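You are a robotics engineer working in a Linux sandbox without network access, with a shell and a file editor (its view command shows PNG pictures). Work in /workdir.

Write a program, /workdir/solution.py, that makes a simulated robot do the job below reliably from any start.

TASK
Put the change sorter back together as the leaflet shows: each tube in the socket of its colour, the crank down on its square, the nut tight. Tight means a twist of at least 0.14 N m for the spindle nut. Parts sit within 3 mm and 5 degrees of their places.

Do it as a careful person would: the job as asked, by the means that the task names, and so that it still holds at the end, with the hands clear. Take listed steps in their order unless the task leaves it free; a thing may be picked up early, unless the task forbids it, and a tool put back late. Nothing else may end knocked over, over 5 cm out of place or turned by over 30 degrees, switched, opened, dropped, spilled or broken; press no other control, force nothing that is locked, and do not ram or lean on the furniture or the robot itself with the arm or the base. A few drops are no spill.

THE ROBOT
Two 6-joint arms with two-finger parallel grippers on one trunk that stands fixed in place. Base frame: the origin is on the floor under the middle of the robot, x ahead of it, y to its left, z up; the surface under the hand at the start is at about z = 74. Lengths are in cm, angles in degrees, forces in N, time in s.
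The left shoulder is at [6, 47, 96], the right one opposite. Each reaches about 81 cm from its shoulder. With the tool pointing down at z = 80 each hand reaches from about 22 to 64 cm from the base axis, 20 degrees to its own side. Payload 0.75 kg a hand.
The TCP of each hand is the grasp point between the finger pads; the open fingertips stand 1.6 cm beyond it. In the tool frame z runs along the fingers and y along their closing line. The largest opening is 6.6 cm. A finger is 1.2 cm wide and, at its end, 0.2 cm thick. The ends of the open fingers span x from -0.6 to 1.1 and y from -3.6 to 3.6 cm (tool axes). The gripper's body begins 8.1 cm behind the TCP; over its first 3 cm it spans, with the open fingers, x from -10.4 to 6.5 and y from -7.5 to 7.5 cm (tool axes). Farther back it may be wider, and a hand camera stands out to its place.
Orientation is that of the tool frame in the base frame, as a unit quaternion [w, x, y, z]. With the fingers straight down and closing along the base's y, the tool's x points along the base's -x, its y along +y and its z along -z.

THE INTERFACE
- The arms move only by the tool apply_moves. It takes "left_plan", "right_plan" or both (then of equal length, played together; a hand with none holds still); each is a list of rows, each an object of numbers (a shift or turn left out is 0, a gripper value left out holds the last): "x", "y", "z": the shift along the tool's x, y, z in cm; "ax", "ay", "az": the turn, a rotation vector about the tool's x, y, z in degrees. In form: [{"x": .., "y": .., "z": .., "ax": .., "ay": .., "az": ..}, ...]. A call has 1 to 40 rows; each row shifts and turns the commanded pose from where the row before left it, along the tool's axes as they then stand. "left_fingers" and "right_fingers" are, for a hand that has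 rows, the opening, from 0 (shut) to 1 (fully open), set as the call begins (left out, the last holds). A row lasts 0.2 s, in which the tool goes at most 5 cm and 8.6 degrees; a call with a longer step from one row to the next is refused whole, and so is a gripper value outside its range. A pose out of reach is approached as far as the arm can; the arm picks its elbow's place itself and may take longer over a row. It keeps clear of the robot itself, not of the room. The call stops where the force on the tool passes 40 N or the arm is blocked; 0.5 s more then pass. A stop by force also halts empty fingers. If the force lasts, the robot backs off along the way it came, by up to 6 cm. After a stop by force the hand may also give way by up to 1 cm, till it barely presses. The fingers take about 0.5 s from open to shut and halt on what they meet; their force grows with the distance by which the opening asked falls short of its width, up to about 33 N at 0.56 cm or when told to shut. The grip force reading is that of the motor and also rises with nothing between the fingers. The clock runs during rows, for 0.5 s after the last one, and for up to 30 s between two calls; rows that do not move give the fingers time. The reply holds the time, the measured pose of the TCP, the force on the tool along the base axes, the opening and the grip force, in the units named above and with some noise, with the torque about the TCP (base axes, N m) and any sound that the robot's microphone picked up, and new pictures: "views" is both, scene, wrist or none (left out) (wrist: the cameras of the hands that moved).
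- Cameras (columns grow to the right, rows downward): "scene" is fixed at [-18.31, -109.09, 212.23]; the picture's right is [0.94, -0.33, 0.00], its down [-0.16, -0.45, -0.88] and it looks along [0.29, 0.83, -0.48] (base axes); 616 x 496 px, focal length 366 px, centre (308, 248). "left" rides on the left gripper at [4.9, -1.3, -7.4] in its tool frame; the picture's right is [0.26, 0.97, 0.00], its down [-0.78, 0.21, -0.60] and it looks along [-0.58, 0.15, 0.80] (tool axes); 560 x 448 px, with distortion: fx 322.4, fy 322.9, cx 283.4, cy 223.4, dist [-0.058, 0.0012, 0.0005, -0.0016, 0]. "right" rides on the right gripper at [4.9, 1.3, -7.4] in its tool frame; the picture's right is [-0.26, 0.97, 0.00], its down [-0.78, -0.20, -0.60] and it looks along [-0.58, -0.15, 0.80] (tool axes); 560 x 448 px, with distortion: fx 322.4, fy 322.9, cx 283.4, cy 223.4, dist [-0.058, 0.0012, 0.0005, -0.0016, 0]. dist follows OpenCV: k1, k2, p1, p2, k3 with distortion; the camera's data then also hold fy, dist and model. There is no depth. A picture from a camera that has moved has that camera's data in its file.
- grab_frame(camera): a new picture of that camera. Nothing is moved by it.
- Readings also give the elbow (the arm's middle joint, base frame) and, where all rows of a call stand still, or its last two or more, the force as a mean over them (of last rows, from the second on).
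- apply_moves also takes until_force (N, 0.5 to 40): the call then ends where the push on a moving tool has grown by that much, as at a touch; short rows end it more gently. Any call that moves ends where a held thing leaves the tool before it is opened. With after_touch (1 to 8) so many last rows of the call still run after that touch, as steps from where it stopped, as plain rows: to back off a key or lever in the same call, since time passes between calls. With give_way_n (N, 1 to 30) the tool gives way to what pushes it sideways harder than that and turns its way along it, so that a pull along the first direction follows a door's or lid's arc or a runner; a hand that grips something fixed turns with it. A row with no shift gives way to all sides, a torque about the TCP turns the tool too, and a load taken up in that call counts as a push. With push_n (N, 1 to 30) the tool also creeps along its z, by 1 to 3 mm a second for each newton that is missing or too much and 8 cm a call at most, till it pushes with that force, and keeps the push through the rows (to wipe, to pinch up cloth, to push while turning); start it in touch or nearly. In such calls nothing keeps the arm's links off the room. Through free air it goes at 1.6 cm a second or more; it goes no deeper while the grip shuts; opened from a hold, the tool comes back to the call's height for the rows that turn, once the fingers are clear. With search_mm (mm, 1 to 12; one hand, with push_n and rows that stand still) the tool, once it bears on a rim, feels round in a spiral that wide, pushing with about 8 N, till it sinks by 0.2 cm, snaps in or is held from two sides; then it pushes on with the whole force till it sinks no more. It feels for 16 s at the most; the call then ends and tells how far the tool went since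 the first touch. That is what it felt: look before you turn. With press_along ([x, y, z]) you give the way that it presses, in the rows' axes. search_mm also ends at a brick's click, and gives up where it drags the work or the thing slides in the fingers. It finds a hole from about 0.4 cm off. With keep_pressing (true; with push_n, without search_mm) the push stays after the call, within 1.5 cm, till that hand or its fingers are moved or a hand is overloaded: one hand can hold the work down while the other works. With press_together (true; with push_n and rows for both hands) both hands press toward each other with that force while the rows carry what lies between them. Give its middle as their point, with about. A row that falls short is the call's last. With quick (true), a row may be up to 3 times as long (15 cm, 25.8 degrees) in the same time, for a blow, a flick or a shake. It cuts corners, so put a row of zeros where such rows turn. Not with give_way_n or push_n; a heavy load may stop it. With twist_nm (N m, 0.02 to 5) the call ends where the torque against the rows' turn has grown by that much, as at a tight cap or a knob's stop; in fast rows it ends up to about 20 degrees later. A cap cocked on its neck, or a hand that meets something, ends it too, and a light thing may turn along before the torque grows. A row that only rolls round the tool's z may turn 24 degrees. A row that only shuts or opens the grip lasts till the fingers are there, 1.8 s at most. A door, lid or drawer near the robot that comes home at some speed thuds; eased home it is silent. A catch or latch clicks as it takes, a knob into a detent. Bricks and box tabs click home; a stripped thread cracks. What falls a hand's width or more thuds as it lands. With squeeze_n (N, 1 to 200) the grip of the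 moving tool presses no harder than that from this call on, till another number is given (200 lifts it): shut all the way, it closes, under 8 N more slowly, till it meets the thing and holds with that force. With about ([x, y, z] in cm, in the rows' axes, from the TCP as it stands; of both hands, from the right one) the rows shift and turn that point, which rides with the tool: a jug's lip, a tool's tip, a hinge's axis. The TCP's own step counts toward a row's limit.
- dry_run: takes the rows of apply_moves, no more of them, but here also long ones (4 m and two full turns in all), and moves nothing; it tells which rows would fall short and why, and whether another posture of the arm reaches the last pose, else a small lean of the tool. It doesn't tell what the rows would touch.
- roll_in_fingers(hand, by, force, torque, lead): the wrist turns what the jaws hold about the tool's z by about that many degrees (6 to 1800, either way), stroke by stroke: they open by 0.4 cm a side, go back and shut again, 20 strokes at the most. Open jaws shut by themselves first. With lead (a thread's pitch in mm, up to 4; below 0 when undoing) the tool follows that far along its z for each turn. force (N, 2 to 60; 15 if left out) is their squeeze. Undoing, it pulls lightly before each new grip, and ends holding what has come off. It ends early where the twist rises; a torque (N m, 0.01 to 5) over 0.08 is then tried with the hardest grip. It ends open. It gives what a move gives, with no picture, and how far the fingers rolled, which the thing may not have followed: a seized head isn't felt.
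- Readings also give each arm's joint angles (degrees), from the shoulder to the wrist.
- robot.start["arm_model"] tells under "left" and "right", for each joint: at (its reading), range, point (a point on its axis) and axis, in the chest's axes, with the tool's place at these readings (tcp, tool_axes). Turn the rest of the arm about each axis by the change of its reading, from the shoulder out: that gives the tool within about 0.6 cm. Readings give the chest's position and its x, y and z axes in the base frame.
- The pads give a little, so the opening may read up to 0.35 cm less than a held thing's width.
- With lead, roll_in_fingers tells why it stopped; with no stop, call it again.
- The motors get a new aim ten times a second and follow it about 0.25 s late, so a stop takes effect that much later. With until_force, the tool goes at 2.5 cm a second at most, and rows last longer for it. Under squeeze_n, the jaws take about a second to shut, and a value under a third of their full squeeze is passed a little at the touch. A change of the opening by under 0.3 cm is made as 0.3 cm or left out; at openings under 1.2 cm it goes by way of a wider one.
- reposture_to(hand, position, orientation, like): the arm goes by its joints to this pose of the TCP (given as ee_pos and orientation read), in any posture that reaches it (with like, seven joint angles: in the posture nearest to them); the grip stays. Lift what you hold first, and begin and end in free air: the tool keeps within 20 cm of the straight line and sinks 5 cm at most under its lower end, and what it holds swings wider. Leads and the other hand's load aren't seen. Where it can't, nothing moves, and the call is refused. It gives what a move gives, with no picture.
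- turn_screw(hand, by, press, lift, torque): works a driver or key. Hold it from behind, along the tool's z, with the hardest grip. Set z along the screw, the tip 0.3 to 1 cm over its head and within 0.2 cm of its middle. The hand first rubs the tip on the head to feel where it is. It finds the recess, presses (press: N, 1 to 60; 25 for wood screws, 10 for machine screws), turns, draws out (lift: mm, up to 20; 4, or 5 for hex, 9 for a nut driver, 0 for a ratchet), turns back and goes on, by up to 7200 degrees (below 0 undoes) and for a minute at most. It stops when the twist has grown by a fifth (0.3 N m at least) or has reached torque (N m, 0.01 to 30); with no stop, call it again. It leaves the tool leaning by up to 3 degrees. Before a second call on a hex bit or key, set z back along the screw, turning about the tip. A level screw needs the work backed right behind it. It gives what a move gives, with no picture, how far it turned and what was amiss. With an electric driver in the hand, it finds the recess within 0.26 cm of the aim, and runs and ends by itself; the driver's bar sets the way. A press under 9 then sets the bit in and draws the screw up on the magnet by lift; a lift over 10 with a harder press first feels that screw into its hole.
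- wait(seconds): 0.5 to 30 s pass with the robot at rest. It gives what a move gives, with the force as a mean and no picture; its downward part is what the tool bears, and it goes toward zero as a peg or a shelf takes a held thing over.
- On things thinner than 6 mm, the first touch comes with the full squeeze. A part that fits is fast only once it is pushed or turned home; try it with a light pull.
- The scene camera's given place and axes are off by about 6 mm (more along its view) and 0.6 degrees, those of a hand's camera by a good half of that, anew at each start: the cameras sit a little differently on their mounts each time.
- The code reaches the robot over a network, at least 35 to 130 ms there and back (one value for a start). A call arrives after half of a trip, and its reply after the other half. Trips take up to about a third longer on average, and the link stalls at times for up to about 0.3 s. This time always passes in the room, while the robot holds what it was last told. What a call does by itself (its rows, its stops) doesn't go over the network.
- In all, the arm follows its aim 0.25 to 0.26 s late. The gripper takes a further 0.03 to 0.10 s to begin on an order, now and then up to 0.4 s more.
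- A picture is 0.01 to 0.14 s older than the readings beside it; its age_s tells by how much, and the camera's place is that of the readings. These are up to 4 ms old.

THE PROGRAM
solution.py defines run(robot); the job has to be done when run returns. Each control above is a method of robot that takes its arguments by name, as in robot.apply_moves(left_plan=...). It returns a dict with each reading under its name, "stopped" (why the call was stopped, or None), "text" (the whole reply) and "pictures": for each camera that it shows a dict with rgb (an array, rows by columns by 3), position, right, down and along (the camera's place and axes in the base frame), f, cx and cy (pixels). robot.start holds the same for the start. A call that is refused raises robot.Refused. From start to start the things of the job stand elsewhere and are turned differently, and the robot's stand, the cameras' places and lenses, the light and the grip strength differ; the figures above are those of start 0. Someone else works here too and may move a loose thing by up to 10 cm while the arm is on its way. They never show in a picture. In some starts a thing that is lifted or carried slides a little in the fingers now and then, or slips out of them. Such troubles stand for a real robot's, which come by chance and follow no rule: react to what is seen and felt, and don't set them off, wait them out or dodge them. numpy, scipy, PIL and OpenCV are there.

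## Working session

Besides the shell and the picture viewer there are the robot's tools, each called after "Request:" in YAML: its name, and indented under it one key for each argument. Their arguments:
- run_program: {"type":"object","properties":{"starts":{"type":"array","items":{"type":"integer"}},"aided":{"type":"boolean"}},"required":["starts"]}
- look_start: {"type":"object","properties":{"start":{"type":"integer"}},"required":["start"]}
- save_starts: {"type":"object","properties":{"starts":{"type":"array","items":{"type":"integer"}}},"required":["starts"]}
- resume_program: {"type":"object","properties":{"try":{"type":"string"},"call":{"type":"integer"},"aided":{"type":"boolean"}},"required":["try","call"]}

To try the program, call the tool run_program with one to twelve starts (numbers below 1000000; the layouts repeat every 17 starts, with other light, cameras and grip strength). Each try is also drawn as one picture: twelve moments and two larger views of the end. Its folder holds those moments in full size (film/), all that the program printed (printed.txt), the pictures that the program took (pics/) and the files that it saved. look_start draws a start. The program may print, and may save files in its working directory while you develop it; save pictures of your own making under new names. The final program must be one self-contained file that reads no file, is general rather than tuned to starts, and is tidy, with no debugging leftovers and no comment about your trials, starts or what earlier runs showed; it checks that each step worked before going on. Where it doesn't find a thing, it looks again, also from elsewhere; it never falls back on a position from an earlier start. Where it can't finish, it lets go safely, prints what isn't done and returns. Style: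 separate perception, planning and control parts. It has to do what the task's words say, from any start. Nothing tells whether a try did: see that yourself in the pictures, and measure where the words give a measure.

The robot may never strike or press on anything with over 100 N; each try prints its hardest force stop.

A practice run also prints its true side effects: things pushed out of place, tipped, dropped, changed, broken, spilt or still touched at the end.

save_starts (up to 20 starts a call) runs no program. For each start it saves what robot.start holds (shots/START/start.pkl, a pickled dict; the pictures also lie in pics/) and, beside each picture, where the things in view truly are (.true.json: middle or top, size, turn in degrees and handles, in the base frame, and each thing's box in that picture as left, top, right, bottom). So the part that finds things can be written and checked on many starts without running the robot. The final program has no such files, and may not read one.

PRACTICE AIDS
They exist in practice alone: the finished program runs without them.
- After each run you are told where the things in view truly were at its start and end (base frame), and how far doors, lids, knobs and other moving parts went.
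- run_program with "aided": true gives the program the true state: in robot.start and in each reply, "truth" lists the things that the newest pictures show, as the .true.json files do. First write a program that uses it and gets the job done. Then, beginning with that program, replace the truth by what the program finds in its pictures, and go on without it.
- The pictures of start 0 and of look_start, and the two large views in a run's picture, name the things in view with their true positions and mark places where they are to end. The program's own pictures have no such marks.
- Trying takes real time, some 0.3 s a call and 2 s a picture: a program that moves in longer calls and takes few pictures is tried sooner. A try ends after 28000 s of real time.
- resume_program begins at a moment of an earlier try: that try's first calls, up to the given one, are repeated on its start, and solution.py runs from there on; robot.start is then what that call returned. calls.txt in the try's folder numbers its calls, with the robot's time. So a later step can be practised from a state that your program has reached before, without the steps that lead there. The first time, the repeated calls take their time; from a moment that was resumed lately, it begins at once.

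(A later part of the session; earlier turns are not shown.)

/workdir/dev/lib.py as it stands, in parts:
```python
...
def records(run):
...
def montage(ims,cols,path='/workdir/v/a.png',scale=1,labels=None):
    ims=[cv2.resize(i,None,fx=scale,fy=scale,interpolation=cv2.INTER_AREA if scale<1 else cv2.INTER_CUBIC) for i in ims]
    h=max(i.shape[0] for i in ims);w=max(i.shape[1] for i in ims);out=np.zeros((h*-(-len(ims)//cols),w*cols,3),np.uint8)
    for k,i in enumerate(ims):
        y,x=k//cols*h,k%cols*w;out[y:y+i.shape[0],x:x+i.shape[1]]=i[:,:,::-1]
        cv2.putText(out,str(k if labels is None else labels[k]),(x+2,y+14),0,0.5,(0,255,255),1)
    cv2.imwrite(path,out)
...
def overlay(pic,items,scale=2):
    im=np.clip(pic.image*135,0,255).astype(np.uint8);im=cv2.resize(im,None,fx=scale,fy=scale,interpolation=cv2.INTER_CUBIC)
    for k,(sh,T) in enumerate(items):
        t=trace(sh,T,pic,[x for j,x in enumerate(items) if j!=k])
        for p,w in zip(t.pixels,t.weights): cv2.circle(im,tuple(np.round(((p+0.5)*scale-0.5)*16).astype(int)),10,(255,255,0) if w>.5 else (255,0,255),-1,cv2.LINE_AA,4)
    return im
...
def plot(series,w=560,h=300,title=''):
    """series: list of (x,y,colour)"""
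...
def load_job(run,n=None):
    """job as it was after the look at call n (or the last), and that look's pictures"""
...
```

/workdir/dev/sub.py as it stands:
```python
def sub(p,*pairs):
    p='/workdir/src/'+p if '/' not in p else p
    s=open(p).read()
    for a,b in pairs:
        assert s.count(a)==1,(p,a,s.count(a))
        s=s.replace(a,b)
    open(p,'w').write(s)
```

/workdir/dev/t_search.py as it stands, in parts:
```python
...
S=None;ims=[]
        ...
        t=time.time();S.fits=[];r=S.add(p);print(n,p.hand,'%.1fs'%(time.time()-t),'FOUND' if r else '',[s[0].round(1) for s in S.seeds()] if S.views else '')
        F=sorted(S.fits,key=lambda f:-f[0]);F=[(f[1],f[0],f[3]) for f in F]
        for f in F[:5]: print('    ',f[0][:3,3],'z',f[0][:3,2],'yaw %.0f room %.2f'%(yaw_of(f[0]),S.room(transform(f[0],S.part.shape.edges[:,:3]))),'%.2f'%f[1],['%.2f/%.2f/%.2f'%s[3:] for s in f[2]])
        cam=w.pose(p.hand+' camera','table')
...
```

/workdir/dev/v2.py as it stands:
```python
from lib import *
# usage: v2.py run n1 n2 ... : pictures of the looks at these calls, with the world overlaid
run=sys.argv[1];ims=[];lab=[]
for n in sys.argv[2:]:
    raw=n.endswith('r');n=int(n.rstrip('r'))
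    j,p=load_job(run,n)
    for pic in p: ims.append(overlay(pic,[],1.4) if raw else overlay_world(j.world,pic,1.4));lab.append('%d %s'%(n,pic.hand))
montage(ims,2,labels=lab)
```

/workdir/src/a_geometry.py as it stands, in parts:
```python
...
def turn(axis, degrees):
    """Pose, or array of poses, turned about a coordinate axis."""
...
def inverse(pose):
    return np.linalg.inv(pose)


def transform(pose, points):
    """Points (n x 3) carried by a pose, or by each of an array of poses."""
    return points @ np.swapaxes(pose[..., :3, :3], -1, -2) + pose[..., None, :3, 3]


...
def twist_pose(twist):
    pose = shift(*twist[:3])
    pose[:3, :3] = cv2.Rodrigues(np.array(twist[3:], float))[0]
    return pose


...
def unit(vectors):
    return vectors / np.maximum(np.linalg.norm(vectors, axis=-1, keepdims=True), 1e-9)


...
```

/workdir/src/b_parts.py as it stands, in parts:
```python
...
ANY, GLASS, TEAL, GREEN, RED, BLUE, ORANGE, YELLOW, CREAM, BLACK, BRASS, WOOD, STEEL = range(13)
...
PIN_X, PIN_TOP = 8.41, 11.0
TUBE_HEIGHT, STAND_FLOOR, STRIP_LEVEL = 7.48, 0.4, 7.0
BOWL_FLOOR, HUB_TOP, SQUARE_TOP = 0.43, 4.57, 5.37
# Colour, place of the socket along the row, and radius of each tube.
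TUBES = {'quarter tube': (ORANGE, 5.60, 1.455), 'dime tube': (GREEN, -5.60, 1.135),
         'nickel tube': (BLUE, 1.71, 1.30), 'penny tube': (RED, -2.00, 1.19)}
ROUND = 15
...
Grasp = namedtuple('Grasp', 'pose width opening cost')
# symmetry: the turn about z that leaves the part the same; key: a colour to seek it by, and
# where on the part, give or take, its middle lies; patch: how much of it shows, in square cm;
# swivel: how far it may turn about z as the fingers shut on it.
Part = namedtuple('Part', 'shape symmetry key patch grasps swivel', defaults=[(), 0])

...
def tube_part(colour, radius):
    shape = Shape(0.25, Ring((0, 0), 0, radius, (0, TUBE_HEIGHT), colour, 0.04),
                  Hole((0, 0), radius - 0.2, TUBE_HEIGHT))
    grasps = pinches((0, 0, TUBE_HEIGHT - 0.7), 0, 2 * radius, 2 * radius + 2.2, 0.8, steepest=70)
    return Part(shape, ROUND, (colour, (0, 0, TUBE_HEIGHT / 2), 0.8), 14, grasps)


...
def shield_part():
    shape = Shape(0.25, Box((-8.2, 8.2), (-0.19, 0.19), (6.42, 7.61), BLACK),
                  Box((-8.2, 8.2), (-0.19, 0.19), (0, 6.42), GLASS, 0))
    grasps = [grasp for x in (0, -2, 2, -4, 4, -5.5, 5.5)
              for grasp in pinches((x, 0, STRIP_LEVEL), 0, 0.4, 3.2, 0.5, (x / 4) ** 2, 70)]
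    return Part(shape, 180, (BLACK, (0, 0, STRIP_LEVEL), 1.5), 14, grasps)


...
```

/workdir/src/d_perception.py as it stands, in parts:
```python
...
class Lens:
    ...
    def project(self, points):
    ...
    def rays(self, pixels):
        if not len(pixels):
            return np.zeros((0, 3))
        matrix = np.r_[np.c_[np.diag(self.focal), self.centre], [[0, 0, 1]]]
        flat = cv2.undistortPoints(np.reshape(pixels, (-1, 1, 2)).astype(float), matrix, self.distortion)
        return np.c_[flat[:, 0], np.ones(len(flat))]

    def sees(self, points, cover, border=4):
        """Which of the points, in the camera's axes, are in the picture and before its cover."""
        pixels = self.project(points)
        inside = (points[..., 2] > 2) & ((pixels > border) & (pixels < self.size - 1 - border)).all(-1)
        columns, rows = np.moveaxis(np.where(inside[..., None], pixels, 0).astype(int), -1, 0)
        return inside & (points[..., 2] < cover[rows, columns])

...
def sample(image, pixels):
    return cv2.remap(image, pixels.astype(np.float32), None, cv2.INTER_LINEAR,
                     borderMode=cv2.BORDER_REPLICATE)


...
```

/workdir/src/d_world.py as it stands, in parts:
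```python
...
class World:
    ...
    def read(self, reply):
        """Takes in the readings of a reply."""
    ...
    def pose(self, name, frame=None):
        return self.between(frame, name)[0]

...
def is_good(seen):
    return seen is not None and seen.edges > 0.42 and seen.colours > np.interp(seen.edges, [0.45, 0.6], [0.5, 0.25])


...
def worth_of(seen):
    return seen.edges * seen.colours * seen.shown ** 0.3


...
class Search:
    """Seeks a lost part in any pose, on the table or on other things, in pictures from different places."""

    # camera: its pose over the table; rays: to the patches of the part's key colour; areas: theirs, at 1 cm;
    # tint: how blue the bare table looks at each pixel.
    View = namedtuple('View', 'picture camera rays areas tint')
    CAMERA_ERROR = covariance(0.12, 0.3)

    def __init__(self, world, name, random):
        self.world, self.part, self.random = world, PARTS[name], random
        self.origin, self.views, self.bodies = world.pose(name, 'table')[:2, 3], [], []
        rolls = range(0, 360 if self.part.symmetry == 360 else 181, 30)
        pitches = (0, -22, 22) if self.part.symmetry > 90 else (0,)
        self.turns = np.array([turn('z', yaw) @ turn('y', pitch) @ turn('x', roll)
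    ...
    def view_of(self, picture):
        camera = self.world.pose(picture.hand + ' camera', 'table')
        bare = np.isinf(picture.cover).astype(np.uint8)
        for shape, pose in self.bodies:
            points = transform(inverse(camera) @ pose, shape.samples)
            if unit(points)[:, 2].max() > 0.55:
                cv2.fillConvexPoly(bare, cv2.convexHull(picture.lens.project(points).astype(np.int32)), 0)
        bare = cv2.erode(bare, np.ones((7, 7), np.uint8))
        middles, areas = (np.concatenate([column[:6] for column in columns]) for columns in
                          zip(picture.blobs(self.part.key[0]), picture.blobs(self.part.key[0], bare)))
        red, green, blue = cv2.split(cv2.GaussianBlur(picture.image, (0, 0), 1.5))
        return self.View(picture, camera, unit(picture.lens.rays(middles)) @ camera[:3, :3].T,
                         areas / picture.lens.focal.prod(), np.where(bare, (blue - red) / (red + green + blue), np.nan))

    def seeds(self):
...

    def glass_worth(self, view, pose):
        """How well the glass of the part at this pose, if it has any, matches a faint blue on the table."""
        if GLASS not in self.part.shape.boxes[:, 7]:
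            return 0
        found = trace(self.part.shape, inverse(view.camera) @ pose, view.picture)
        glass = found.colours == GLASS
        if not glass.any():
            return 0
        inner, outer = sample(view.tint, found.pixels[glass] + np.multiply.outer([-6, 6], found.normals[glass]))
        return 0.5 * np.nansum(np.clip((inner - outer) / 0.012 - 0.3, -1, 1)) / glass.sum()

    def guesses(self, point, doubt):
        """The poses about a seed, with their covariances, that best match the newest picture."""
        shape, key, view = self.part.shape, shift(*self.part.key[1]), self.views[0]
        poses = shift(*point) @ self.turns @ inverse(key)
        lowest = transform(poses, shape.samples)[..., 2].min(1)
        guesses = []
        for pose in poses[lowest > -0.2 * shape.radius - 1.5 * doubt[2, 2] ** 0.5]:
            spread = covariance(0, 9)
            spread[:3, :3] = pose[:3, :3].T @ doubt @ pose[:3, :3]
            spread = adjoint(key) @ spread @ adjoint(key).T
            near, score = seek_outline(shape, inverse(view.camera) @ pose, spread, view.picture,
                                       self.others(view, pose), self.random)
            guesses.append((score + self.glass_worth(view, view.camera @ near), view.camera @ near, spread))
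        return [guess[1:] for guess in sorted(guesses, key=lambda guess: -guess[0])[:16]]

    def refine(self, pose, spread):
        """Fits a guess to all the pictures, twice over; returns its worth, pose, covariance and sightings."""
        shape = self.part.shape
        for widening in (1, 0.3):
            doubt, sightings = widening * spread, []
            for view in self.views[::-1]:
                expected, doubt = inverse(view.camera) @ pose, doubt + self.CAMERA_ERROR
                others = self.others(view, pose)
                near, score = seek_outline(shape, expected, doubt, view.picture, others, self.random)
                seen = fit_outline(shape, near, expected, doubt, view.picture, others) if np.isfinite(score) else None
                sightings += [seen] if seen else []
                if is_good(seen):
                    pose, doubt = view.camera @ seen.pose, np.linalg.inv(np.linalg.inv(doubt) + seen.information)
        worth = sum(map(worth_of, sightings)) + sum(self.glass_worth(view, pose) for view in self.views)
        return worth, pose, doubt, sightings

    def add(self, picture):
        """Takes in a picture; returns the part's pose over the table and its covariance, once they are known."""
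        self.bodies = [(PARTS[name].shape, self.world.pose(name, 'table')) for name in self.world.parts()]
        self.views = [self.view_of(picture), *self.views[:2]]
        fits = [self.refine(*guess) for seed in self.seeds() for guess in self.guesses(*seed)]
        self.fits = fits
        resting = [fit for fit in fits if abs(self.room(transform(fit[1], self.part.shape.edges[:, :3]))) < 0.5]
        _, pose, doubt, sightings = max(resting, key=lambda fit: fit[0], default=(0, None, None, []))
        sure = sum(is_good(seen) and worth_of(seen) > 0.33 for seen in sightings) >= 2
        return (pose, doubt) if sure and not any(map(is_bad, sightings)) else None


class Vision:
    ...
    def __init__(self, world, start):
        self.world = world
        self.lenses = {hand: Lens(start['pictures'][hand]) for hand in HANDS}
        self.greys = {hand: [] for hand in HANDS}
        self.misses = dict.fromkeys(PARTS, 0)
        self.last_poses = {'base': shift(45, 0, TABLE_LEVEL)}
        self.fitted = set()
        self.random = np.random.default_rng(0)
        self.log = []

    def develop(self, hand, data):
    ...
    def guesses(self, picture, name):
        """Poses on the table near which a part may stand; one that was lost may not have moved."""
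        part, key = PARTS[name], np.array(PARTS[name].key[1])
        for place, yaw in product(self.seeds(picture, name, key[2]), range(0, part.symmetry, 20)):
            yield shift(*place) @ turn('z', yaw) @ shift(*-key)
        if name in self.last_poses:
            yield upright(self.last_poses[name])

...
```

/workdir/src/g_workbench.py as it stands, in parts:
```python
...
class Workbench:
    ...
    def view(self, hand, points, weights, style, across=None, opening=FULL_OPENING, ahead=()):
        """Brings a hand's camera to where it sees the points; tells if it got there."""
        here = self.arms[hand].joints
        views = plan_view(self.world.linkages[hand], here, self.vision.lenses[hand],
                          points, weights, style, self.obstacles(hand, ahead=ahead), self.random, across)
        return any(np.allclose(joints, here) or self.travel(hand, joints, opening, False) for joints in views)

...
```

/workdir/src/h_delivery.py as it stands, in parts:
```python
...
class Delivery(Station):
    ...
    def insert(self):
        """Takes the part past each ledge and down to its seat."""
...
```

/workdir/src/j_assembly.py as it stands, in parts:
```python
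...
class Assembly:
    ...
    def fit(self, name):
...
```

```bash
cd /workdir/dev && cat > t_tmp.py <<'E'
from lib import *
import lib
ims=[]
run='035_start68';R=records(run);lib.records=lambda r:R
T=twist_pose([40.99,19.7,2.96,0,0,0])
for n in (40,42,44):
    j,pics=load_job(run,n);w=j.world;p=pics[0];cam=w.pose(p.hand+' camera','table')
    px=p.lens.project(transform(inverse(cam),np.array([[42.3,19,6.5]])))[0].astype(int)
    im=overlay(p,[],1)[max(px[1]-50,0):px[1]+50,max(px[0]-50,0):px[0]+50];ims.append(im)
for n in (17,20,22):
    j,pics=load_job(run,n);w=j.world;p=pics[0]
    for name in ('quarter tube',):
        px=p.lens.project(transform(w.pose(name,p.hand+' camera'),np.array([[0,0,4.]])))[0].astype(int)
        ims.append(cv2.resize(overlay(p,[],1)[max(px[1]-100,0):px[1]+100,max(px[0]-100,0):px[0]+100],(100,100),interpolation=cv2.INTER_AREA))
montage(ims,3,scale=4.5)
E
python3 t_tmp.py
```

```text
(no output)
```

View /workdir/v/a.png

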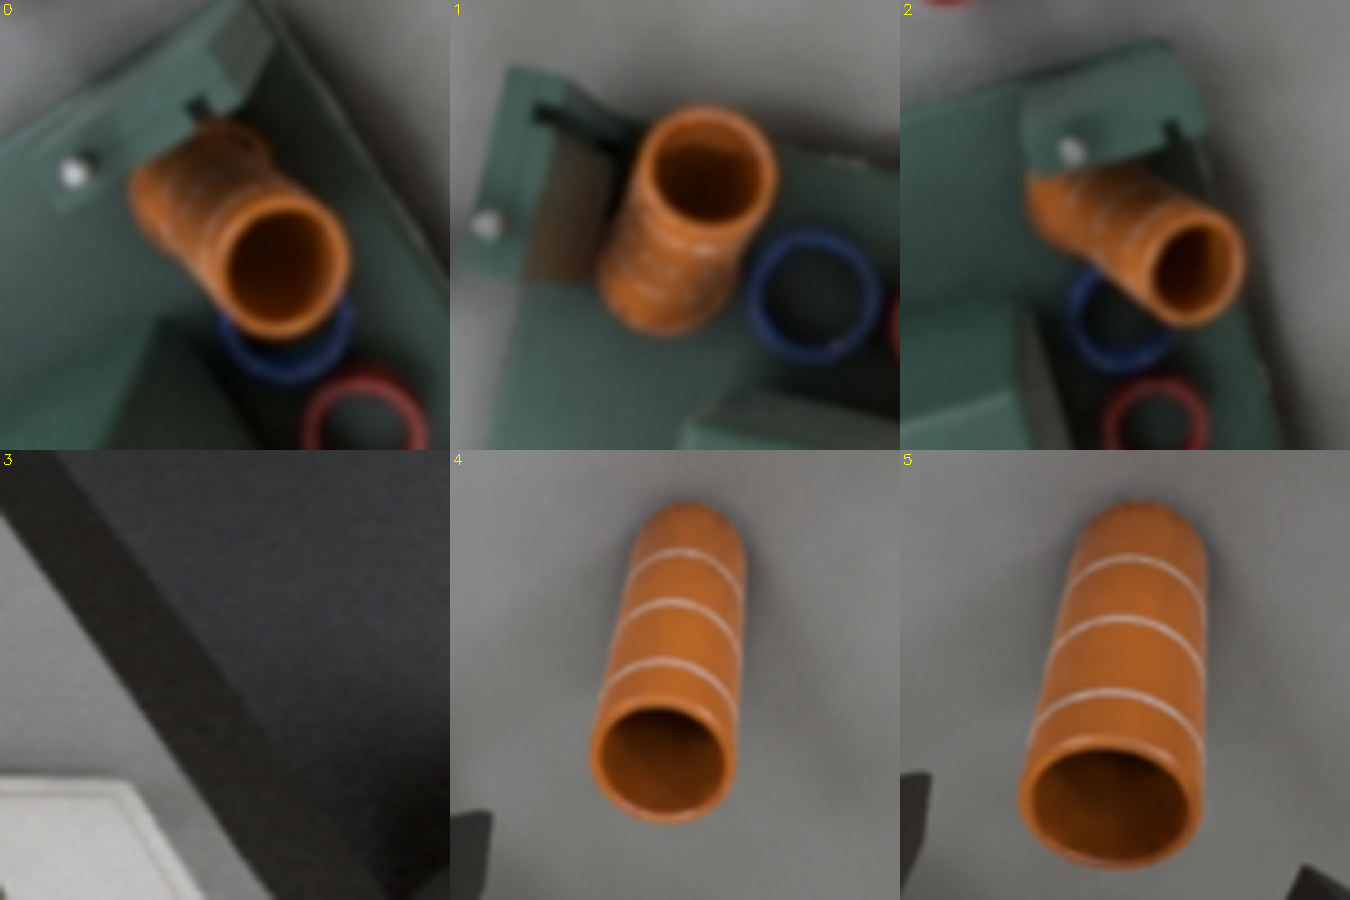

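```bash
cd /workdir/dev && cat > t_tmp.py <<'E'
from lib import *
import lib
ims=[]
for run in ('035_start54','035_start58','035_start66'):
  R=records(run);lib.records=lambda r:R
  L=[l.split() for l in open(glob.glob('/workdir/runs/%s*'%run)[0]+'/log.txt') if ' pick ' in l and 'tube' in l]
  for name in TUBES:
    n0=[int(l[0]) for l in L if l[3]==name.split()[0]][0]
    ns=[x[2]['n'] for x in R if x[0]=='note' and x[1]=='look'];ser=[]
    for n,c in (([n for n in ns if n>n0][0],(255,0,0)),([n for n in ns if n>n0][1],(0,150,0))):
        j,pics=load_job(run,n);w=j.world;p=pics[0];T=w.pose(name,p.hand+' camera');eye=inverse(T)[:3,3]
        z=np.arange(0,7.5,0.05);a=np.degrees(np.arctan2(eye[1],eye[0]))+np.array([-25,0,25])
        P=np.array([np.c_[np.tile(TUBES[name][2]*turn('z',k)[:2,0],(len(z),1)),z] for k in a])
        s=sample(p.hsv[...,1],p.lens.project(transform(T,P))).mean(0);ser.append((z,s,c))
        d=cv2.GaussianBlur(s[None],(0,0),6)[0]-s;pk=[round(z[i],2) for i in range(5,len(z)-5) if d[i]==d[max(i-8,0):i+8].max() and d[i]>0.02];print(run,name,pk)
    ims.append(plot(ser,400,200,name))
montage(ims,4)
E
python3 t_tmp.py
```

```text
035_start54 quarter tube [np.float64(2.45), np.float64(4.45), np.float64(6.45)]
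035_start54 quarter tube [np.float64(2.4), np.float64(4.4), np.float64(6.4)]
035_start54 dime tube [np.float64(2.35), np.float64(4.35), np.float64(6.4)]
035_start54 dime tube [np.float64(2.35), np.float64(4.35), np.float64(6.4)]
035_start54 nickel tube [np.float64(2.4), np.float64(4.4), np.float64(6.4)]
035_start54 nickel tube [np.float64(2.4), np.float64(4.4), np.float64(6.45)]
035_start54 penny tube [np.float64(2.35), np.float64(4.4), np.float64(6.4)]
035_start54 penny tube [np.float64(2.35), np.float64(4.4), np.float64(6.45)]
035_start58 quarter tube [np.float64(2.35), np.float64(4.4), np.float64(6.4)]
035_start58 quarter tube [np.float64(2.35), np.float64(4.4), np.float64(6.4)]
035_start58 dime tube [np.float64(2.35), np.float64(4.35), np.float64(6.4)]
035_start58 dime tube [np.float64(2.35), np.float64(4.4), np.float64(6.45)]
035_start58 nickel tube [np.float64(6.45)]
035_start58 nickel tube []
035_start58 penny tube [np.float64(2.45), np.float64(4.4), np.float64(6.45)]
035_start58 penny tube [np.float64(2.45), np.float64(4.4), np.float64(6.45)]
035_start66 quarter tube [np.float64(2.35), np.float64(4.4), np.float64(6.4)]
035_start66 quarter tube [np.float64(2.35), np.float64(4.4), np.float64(6.4)]
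035_start66 dime tube [np.float64(2.4), np.float64(4.4), np.float64(6.4)]
035_start66 dime tube [np.float64(2.35), np.float64(4.4), np.float64(6.4)]
035_start66 nickel tube [np.float64(2.35), np.float64(4.4), np.float64(6.4)]
035_start66 nickel tube [np.float64(2.35), np.float64(4.4), np.float64(6.4)]
035_start66 penny tube [np.float64(2.4), np.float64(4.4), np.float64(6.45)]
035_start66 penny tube [np.float64(2.4), np.float64(4.45), np.float64(6.45)]
```

```bash
cd /workdir && python3 - <<'E'
import sys;sys.path.insert(0,'dev')
from sub import sub
sub('b_parts.py',
("""# symmetry: the turn""","""# Pairs of points, facing along the normals, at the first of which a channel of the picture reads higher.
Marks = namedtuple('Marks', 'channel higher lower normals')
TINT, SATURATION, BRIGHTNESS = range(3)
# symmetry: the turn"""),
("""# swivel: how far it may turn about z as the fingers shut on it.
Part = namedtuple('Part', 'shape symmetry key patch grasps swivel', defaults=[(), 0])""",
"""# swivel: how far it may turn about z as the fingers shut on it; marks: what tells its ends apart.
Part = namedtuple('Part', 'shape symmetry key patch grasps swivel marks', defaults=[(), 0, ()])"""),
("""    return Part(shape, ROUND, (colour, (0, 0, TUBE_HEIGHT / 2), 0.8), 14, grasps)""",
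"""    radial, up = turn('z', np.arange(0, 360, 20))[:, :3, 0], np.array([0, 0, 1])
    marks = [Marks(SATURATION, radius * radial + (TUBE_HEIGHT - level) * up, radius * radial + level * up, radial)
             for level in TUBE_RINGS]
    marks.append(Marks(BRIGHTNESS, (radius - 0.1) * radial + TUBE_HEIGHT * up, 0.3 * radial + TUBE_HEIGHT * up, up))
    return Part(shape, ROUND, (colour, (0, 0, TUBE_HEIGHT / 2), 0.8), 14, grasps, marks=marks)"""),
("""TUBE_HEIGHT, STAND_FLOOR, STRIP_LEVEL = 7.48, 0.4, 7.0
""","""TUBE_HEIGHT, TUBE_RINGS = 7.48, (2.4, 4.4, 6.4)
STAND_FLOOR, STRIP_LEVEL = 0.4, 7.0
"""),
("""    return Part(shape, 180, (BLACK, (0, 0, STRIP_LEVEL), 1.5), 14, grasps)""",
"""    rim = np.array([(x, 0, 0) for x in range(-7, 8)] + [(x, 0, z) for x in (-8.2, 8.2) for z in range(1, 6)])
    outward = np.where(rim[:, 2:] > 0, np.sign(rim) * [0.7, 0, 0], [0, 0, -0.7])
    marks = [Marks(TINT, rim - outward, rim + outward, np.array([0, side, 0])) for side in (-1, 1)]
    return Part(shape, 180, (BLACK, (0, 0, STRIP_LEVEL), 1.5), 14, grasps, marks=marks)"""))
s=open('src/d_world.py').read()
a=s.index('    def glass_worth');b=s.index('    def guesses(self, point')
s=s[:a]+'''    def marks_worth(self, view, pose):
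        """How well a picture shows the marks of the part at this pose; below 0 if they are lacking."""
        lens, pose, worth = view.picture.lens, inverse(view.camera) @ pose, 0
        for channel, higher, lower, normals in self.part.marks:
            points = transform(pose, np.array([higher, lower]))
            shown = (((unit(inverse(pose)[:3, 3] - higher) * normals).sum(1) > 0.4)
                     & lens.sees(points, view.picture.cover).all(0))
            first, second = sample(view.channels, lens.project(points))[..., channel]
            worth += 0.3 * np.nansum(np.clip(first - second - 0.25, -1, 1)[shown]) / max(shown.sum(), 4)
        return worth

'''+s[b:]
open('src/d_world.py','w').write(s)
sub('d_world.py',
("""    # tint: how blue the bare table looks at each pixel.
    View = namedtuple('View', 'picture camera rays areas tint')""","""    # channels: how blue the bare table looks, the saturation and the brightness, each by a telling difference.
    View = namedtuple('View', 'picture camera rays areas channels')"""),
("""        return self.View(picture, camera, unit(picture.lens.rays(middles)) @ camera[:3, :3].T,
                         areas / picture.lens.focal.prod(), np.where(bare, (blue - red) / (red + green + blue), np.nan))
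""","""        channels = cv2.merge([np.where(bare, (blue - red) / (red + green + blue + 1e-3), np.nan) / 0.012,
                              picture.hsv[..., 1] / 0.06, np.log(picture.hsv[..., 2] + 0.02) / 0.5])
        return self.View(picture, camera, unit(picture.lens.rays(middles)) @ camera[:3, :3].T,
                         areas / picture.lens.focal.prod(), channels)
"""),
("score + self.glass_worth(view, view.camera @ near)","score + self.marks_worth(view, view.camera @ near)"),
("""returns its worth, pose, covariance and sightings.""","""returns its worth, pose and covariance, and if it is sure."""),
("""        worth = sum(map(worth_of, sightings)) + sum(self.glass_worth(view, pose) for view in self.views)
        return worth, pose, doubt, sightings
""","""        marks = sum(self.marks_worth(view, pose) for view in self.views)
        sure = (marks >= 0 and not any(map(is_bad, sightings))
                and sum(is_good(seen) and worth_of(seen) > 0.33 for seen in sightings) >= 2)
        self.log.append((marks, sightings))
        return marks + sum(map(worth_of, sightings)), pose, doubt, sure
"""),
("""        fits = [self.refine(*guess)""","""        self.log = []
        fits = [self.refine(*guess)"""),
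("self.fits = fits","self.log = list(zip(fits, self.log))"),
("""        _, pose, doubt, sightings = max(resting, key=lambda fit: fit[0], default=(0, None, None, []))
        sure = sum(is_good(seen) and worth_of(seen) > 0.33 for seen in sightings) >= 2
        return (pose, doubt) if sure and not any(map(is_bad, sightings)) else None
""","""        _, pose, doubt, sure = max(resting, key=lambda fit: fit[0], default=(0, None, None, False))
        return (pose, doubt) if sure else None
"""))
sub('/workdir/dev/t_search.py',("F=sorted(S.fits,key=lambda f:-f[0]);F=[(f[1],f[0],f[3]) for f in F]","F=[(f[1],f[0],l[1],l[0]) for f,l in sorted(S.log,key=lambda f:-f[0][0])];F=[f for i,f in enumerate(F) if all(f[0][:3,2]@g[0][:3,2]<.99 or np.linalg.norm(f[0][:3,3]-g[0][:3,3])>1 for g in F[:i])]"),("'%.2f'%f[1]","'%.2f marks %.2f'%(f[1],f[3])"),("F[:5]","F[:3]"))
E
cd dev; (python3 t_search.py 035_start61 shield 128 3;python3 t_search.py 035_start56 shield 118 3) & (python3 t_search.py 035_start68 "quarter tube" 33 3;python3 t_search.py 035_start81 shield 138 3;python3 t_search.py 031_start62 crank 260 3;python3 t_search.py 032_start48 nut 269 3;python3 t_search.py 035_start70 bowl 165 3) > /tmp/o2; wait; cat /tmp/o2
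```

```text
131 left 0.0s  []
133 left 14.4s FOUND [array([51. , 27.9,  4.4]), array([49.6, 16. , 15.9]), array([46.9, 19.8, 23.8])]
     [55.16 24.09  2.55] z [-0.96  0.28 -0.07] yaw -106 room -0.03 1.65 marks 0.24 ['1.00/0.70/0.99', '1.00/0.72/0.99']
     [55.16 24.13  1.52] z [-0.96  0.28  0.07] yaw -106 room -0.08 1.57 marks 0.24 ['0.98/0.64/0.99', '1.00/0.70/0.99']
     [41.92 28.02  0.14] z [ 0.93 -0.28  0.23] yaw 74 room -0.17 1.25 marks -0.09 ['0.94/0.69/0.96', '0.98/0.69/0.99']
135 left 18.8s FOUND [array([48.9, 28.1,  2.7]), array([42.8, 24. ,  3.4]), array([42.9, 24.6, -0.2])]
     [55.08 24.08  2.63] z [-0.95  0.28 -0.09] yaw -106 room -0.09 2.47 marks 0.36 ['1.00/0.70/0.99', '1.00/0.72/0.99', '0.99/0.73/0.97']
     [41.83 28.05  0.51] z [ 0.94 -0.28  0.21] yaw 74 room -0.09 1.95 marks -0.12 ['0.94/0.70/0.99', '0.99/0.69/0.99', '0.98/0.73/1.00']
     [42.16 27.99 -0.58] z [ 0.89 -0.27  0.36] yaw 74 room -0.98 1.89 marks -0.10 ['0.88/0.68/0.97', '0.95/0.67/0.99', '0.97/0.73/0.98']
124 left 0.0s  []
126 left 22.6s FOUND [array([37.7, 16.8, -1.8]), array([46.5, 18.7,  6.3]), array([47.3,  6.3,  8.9])]
     [46.99  3.72 -4.06] z [-0.01  0.31  0.95] yaw -179 room -4.13 1.33 marks 0.00 ['1.00/0.69/1.00', '1.00/0.64/1.00']
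     [47.66  8.61  6.76] z [ 0.06 -0.53 -0.85] yaw 2 room -0.43 1.08 marks 0.00 ['0.61/0.57/1.00', '0.94/0.60/1.00']
     [34.56 17.07  4.81] z [ 0.48  0.03 -0.88] yaw 98 room -2.31 1.05 marks 0.00 ['0.86/0.55/0.96', '0.82/0.62/0.94']
128 left 21.3s FOUND [array([38. , 17.2, -0.9]), array([41. , 17.3,  8.1]), array([44.8, 13.7,  7.9])]
     [46.28 18.23  3.72] z [-0.99 -0.1   0.13] yaw -86 room 0.86 1.71 marks -0.06 ['1.00/0.68/0.91', '1.00/0.51/0.91', '1.00/0.73/0.94']
     [32.11 16.66  2.07] z [0.98 0.1  0.15] yaw 96 room -0.08 1.70 marks 0.00 ['1.00/0.62/0.92', '1.00/0.46/0.92', '1.00/0.72/0.98']
     [44.28 18.43 -0.99] z [-0.73 -0.16  0.66] yaw 95 room -2.22 1.67 marks -0.08 ['0.93/0.63/0.93', '0.88/0.54/0.92', '0.89/0.74/0.98']
40 left 0.0s  []
42 left 2.3s FOUND [array([42.6, 18.9,  6.8])]
     [41.01 19.71  2.94] z [ 0.36 -0.18  0.92] yaw 77 room -0.05 1.90 marks 0.58 ['0.92/0.72/1.00', '1.00/0.62/1.00']
     [44.26 19.78  1.32] z [-0.09 -0.18  0.98] yaw -20 room -0.87 1.63 marks 0.72 ['0.79/0.49/0.62', '0.97/0.63/1.00']
     [43.77 18.93  2.22] z [-0.03 -0.06  1.  ] yaw -140 room -0.10 1.62 marks 0.60 ['0.83/0.50/0.82', '0.97/0.64/1.00']
44 left 2.3s FOUND [array([42.6, 18.9,  7.6])]
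     [40.98 19.79  2.98] z [ 0.36 -0.18  0.92] yaw 58 room -0.09 3.21 marks 1.23 ['0.95/0.73/0.99', '1.00/0.63/1.00', '0.90/0.68/0.97']
     [43.09 17.14  1.9 ] z [0.07 0.19 0.98] yaw -106 room -0.36 2.46 marks 0.90 ['0.86/0.65/1.00', '0.86/0.48/0.76', '0.91/0.61/1.00']
     [43.16 19.11  2.11] z [ 0.05 -0.09  0.99] yaw -163 room -0.13 2.42 marks 0.90 ['0.86/0.60/1.00', '0.99/0.62/1.00', '0.96/0.43/0.79']
144 left 0.0s  []
146 left 4.3s  [array([48.5, 35.3, 21.6])]
     [44.75 34.22 -2.39] z [ 0.72 -0.27  0.65] yaw 82 room -4.60 1.05 marks 0.00 ['0.70/0.62/0.85', '0.71/0.66/0.97']
     [56.78 31.65  0.1 ] z [-0.99  0.11 -0.09] yaw -98 room -3.96 1.04 marks -0.02 ['0.71/0.61/0.93', '0.85/0.64/0.91']
     [56.46 31.35 -2.51] z [-0.96  0.09  0.28] yaw -98 room -3.78 0.98 marks -0.04 ['0.70/0.59/0.91', '0.74/0.63/0.94']
148 left 19.5s FOUND [array([58.1, 30.8,  4.4]), array([52.3, 10.9,  4. ]), array([59.7, 38.1,  4.4])]
     [57.12 30.57  0.17] z [ 0.01 -0.    1.  ] yaw 78 room -0.17 2.27 marks 0.00 ['0.85/0.79/1.00', '0.86/0.82/0.99', '0.86/0.79/1.00']
     [58.1  30.66 -4.87] z [ 0.12 -0.02  0.99] yaw 78 room -4.97 2.10 marks 0.00 ['0.78/0.82/1.00', '0.79/0.74/0.89', '0.83/0.77/1.00']
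     [61.45 30.63 -0.05] z [-0.55 -0.02  0.84] yaw -100 room -1.20 1.95 marks 0.00 ['1.00/0.70/1.00', '1.00/0.68/0.96', '1.00/0.60/1.00']
275 right 0.0s  []
277 right 6.4s FOUND [array([38.2, -6.1,  0.4]), array([36.4, -4.6,  9.7])]
     [38.22 -6.05  1.38] z [-0.01  0.   -1.  ] yaw 63 room 0.07 1.34 marks 0.00 ['1.00/0.76/1.00', '1.00/0.73/0.79']
     [38.21 -6.04 -0.02] z [ 0.01 -0.    1.  ] yaw 3 room 0.06 1.34 marks 0.00 ['1.00/0.76/1.00', '1.00/0.74/0.79']
     [35.63 -4.8   9.15] z [-0.1   0.01  0.99] yaw -76 room 8.57 0.43 marks 0.00 ['1.00/0.42/0.29', '1.00/0.59/0.53']
279 right 9.6s FOUND [array([38.2, -6.1,  0.4]), array([36.7, -4.6,  8.4]), array([36.6, -5.8,  6.9])]
     [38.18 -6.04  1.4 ] z [-0.02  0.   -1.  ] yaw 100 room 0.08 1.92 marks 0.00 ['1.00/0.76/1.00', '1.00/0.74/0.79', '1.00/0.73/0.80']
     [38.16 -6.04 -0.  ] z [ 0.02 -0.    1.  ] yaw 42 room 0.08 1.92 marks 0.00 ['1.00/0.76/1.00', '1.00/0.74/0.79', '1.00/0.73/0.80']
     [37.39 -5.57  8.78] z [-0.16 -0.02  0.99] yaw -177 room 6.80 0.59 marks 0.00 ['1.00/0.42/0.32', '1.00/0.55/0.53', '1.00/0.34/0.49']
171 right 0.0s  []
173 right 9.5s FOUND [array([ 49.1, -25.4,   2.3])]
     [ 48.95 -25.38  -0.02] z [-0.01  0.    1.  ] yaw -87 room -0.06 1.46 marks 0.00 ['1.00/0.84/0.99', '0.42/0.82/1.00']
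     [ 55.59 -25.5   -4.85] z [-0.78  0.61 -0.16] yaw -127 room -12.52 0.53 marks 0.00 ['1.00/0.33/0.93', '0.69/0.41/0.60']
     [ 49.   -24.19   0.92] z [-0.07 -0.69  0.72] yaw -35 room -3.71 0.45 marks 0.00 ['1.00/0.36/0.66', '0.43/0.34/0.78']
175 right 10.1s FOUND [array([ 49.2, -25.7,   1.4])]
     [ 48.94 -25.38  -0.02] z [-0. -0.  1.] yaw 142 room -0.04 1.65 marks 0.00 ['1.00/0.69/0.65', '0.45/0.82/1.00', '0.33/0.77/1.00']
     [ 53.24 -21.54 -11.7 ] z [ 0.15 -0.98  0.1 ] yaw 11 room -19.17 0.78 marks 0.00 ['1.00/0.39/0.69', '0.97/0.27/1.00', '0.94/0.25/1.00']
     [ 53.13 -27.46  -8.93] z [-0.09  0.99 -0.14] yaw -176 room -16.61 0.66 marks 0.00 ['1.00/0.19/0.68', '1.00/0.32/0.81', '0.97/0.34/0.80']Traceback (most recent call last):
  File "/workdir/dev/t_search.py", line 11, in <module>
    if name not in w.poses: w.put(name,'table',inverse(w.pose('table'))@v.last_poses[name],0)
                                                                        ~~~~~~~~~~~~^^^^^^
KeyError: 'crank'
```

```bash
cd /workdir/dev && python3 v2.py 035_start56 124 126 128 131; grep -n "shield\|stand" /workdir/runs/035_start56/log.txt | head; python3 - <<'E'
from lib import *
j,p=load_job('035_start56',124);print(j.world.pose('stand','table'),j.bench.vision.last_poses['shield'])
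E
```

```text
38:107  256 pick shield left 2.74 lean 25 tip 0 base
39:115  275 grip shield 0.32 0.40 [-0.03 0.00 -0.01 | -0.0 0.1 0.0]
41:118  278 lose shield
42:195  502 UNDONE ['shield', 'rail', 'bowl', 'disc', 'crank', 'nut']
[[ 0.33 -0.95  0.   46.35]
 [ 0.95  0.33 -0.   19.48]
 [ 0.    0.    1.   -0.  ]
 [ 0.    0.    0.    1.  ]] [[-0.33  0.94 -0.03 46.4 ]
 [-0.95 -0.33  0.01 19.53]
 [-0.    0.03  1.   78.35]
 [ 0.    0.    0.    1.  ]]
```

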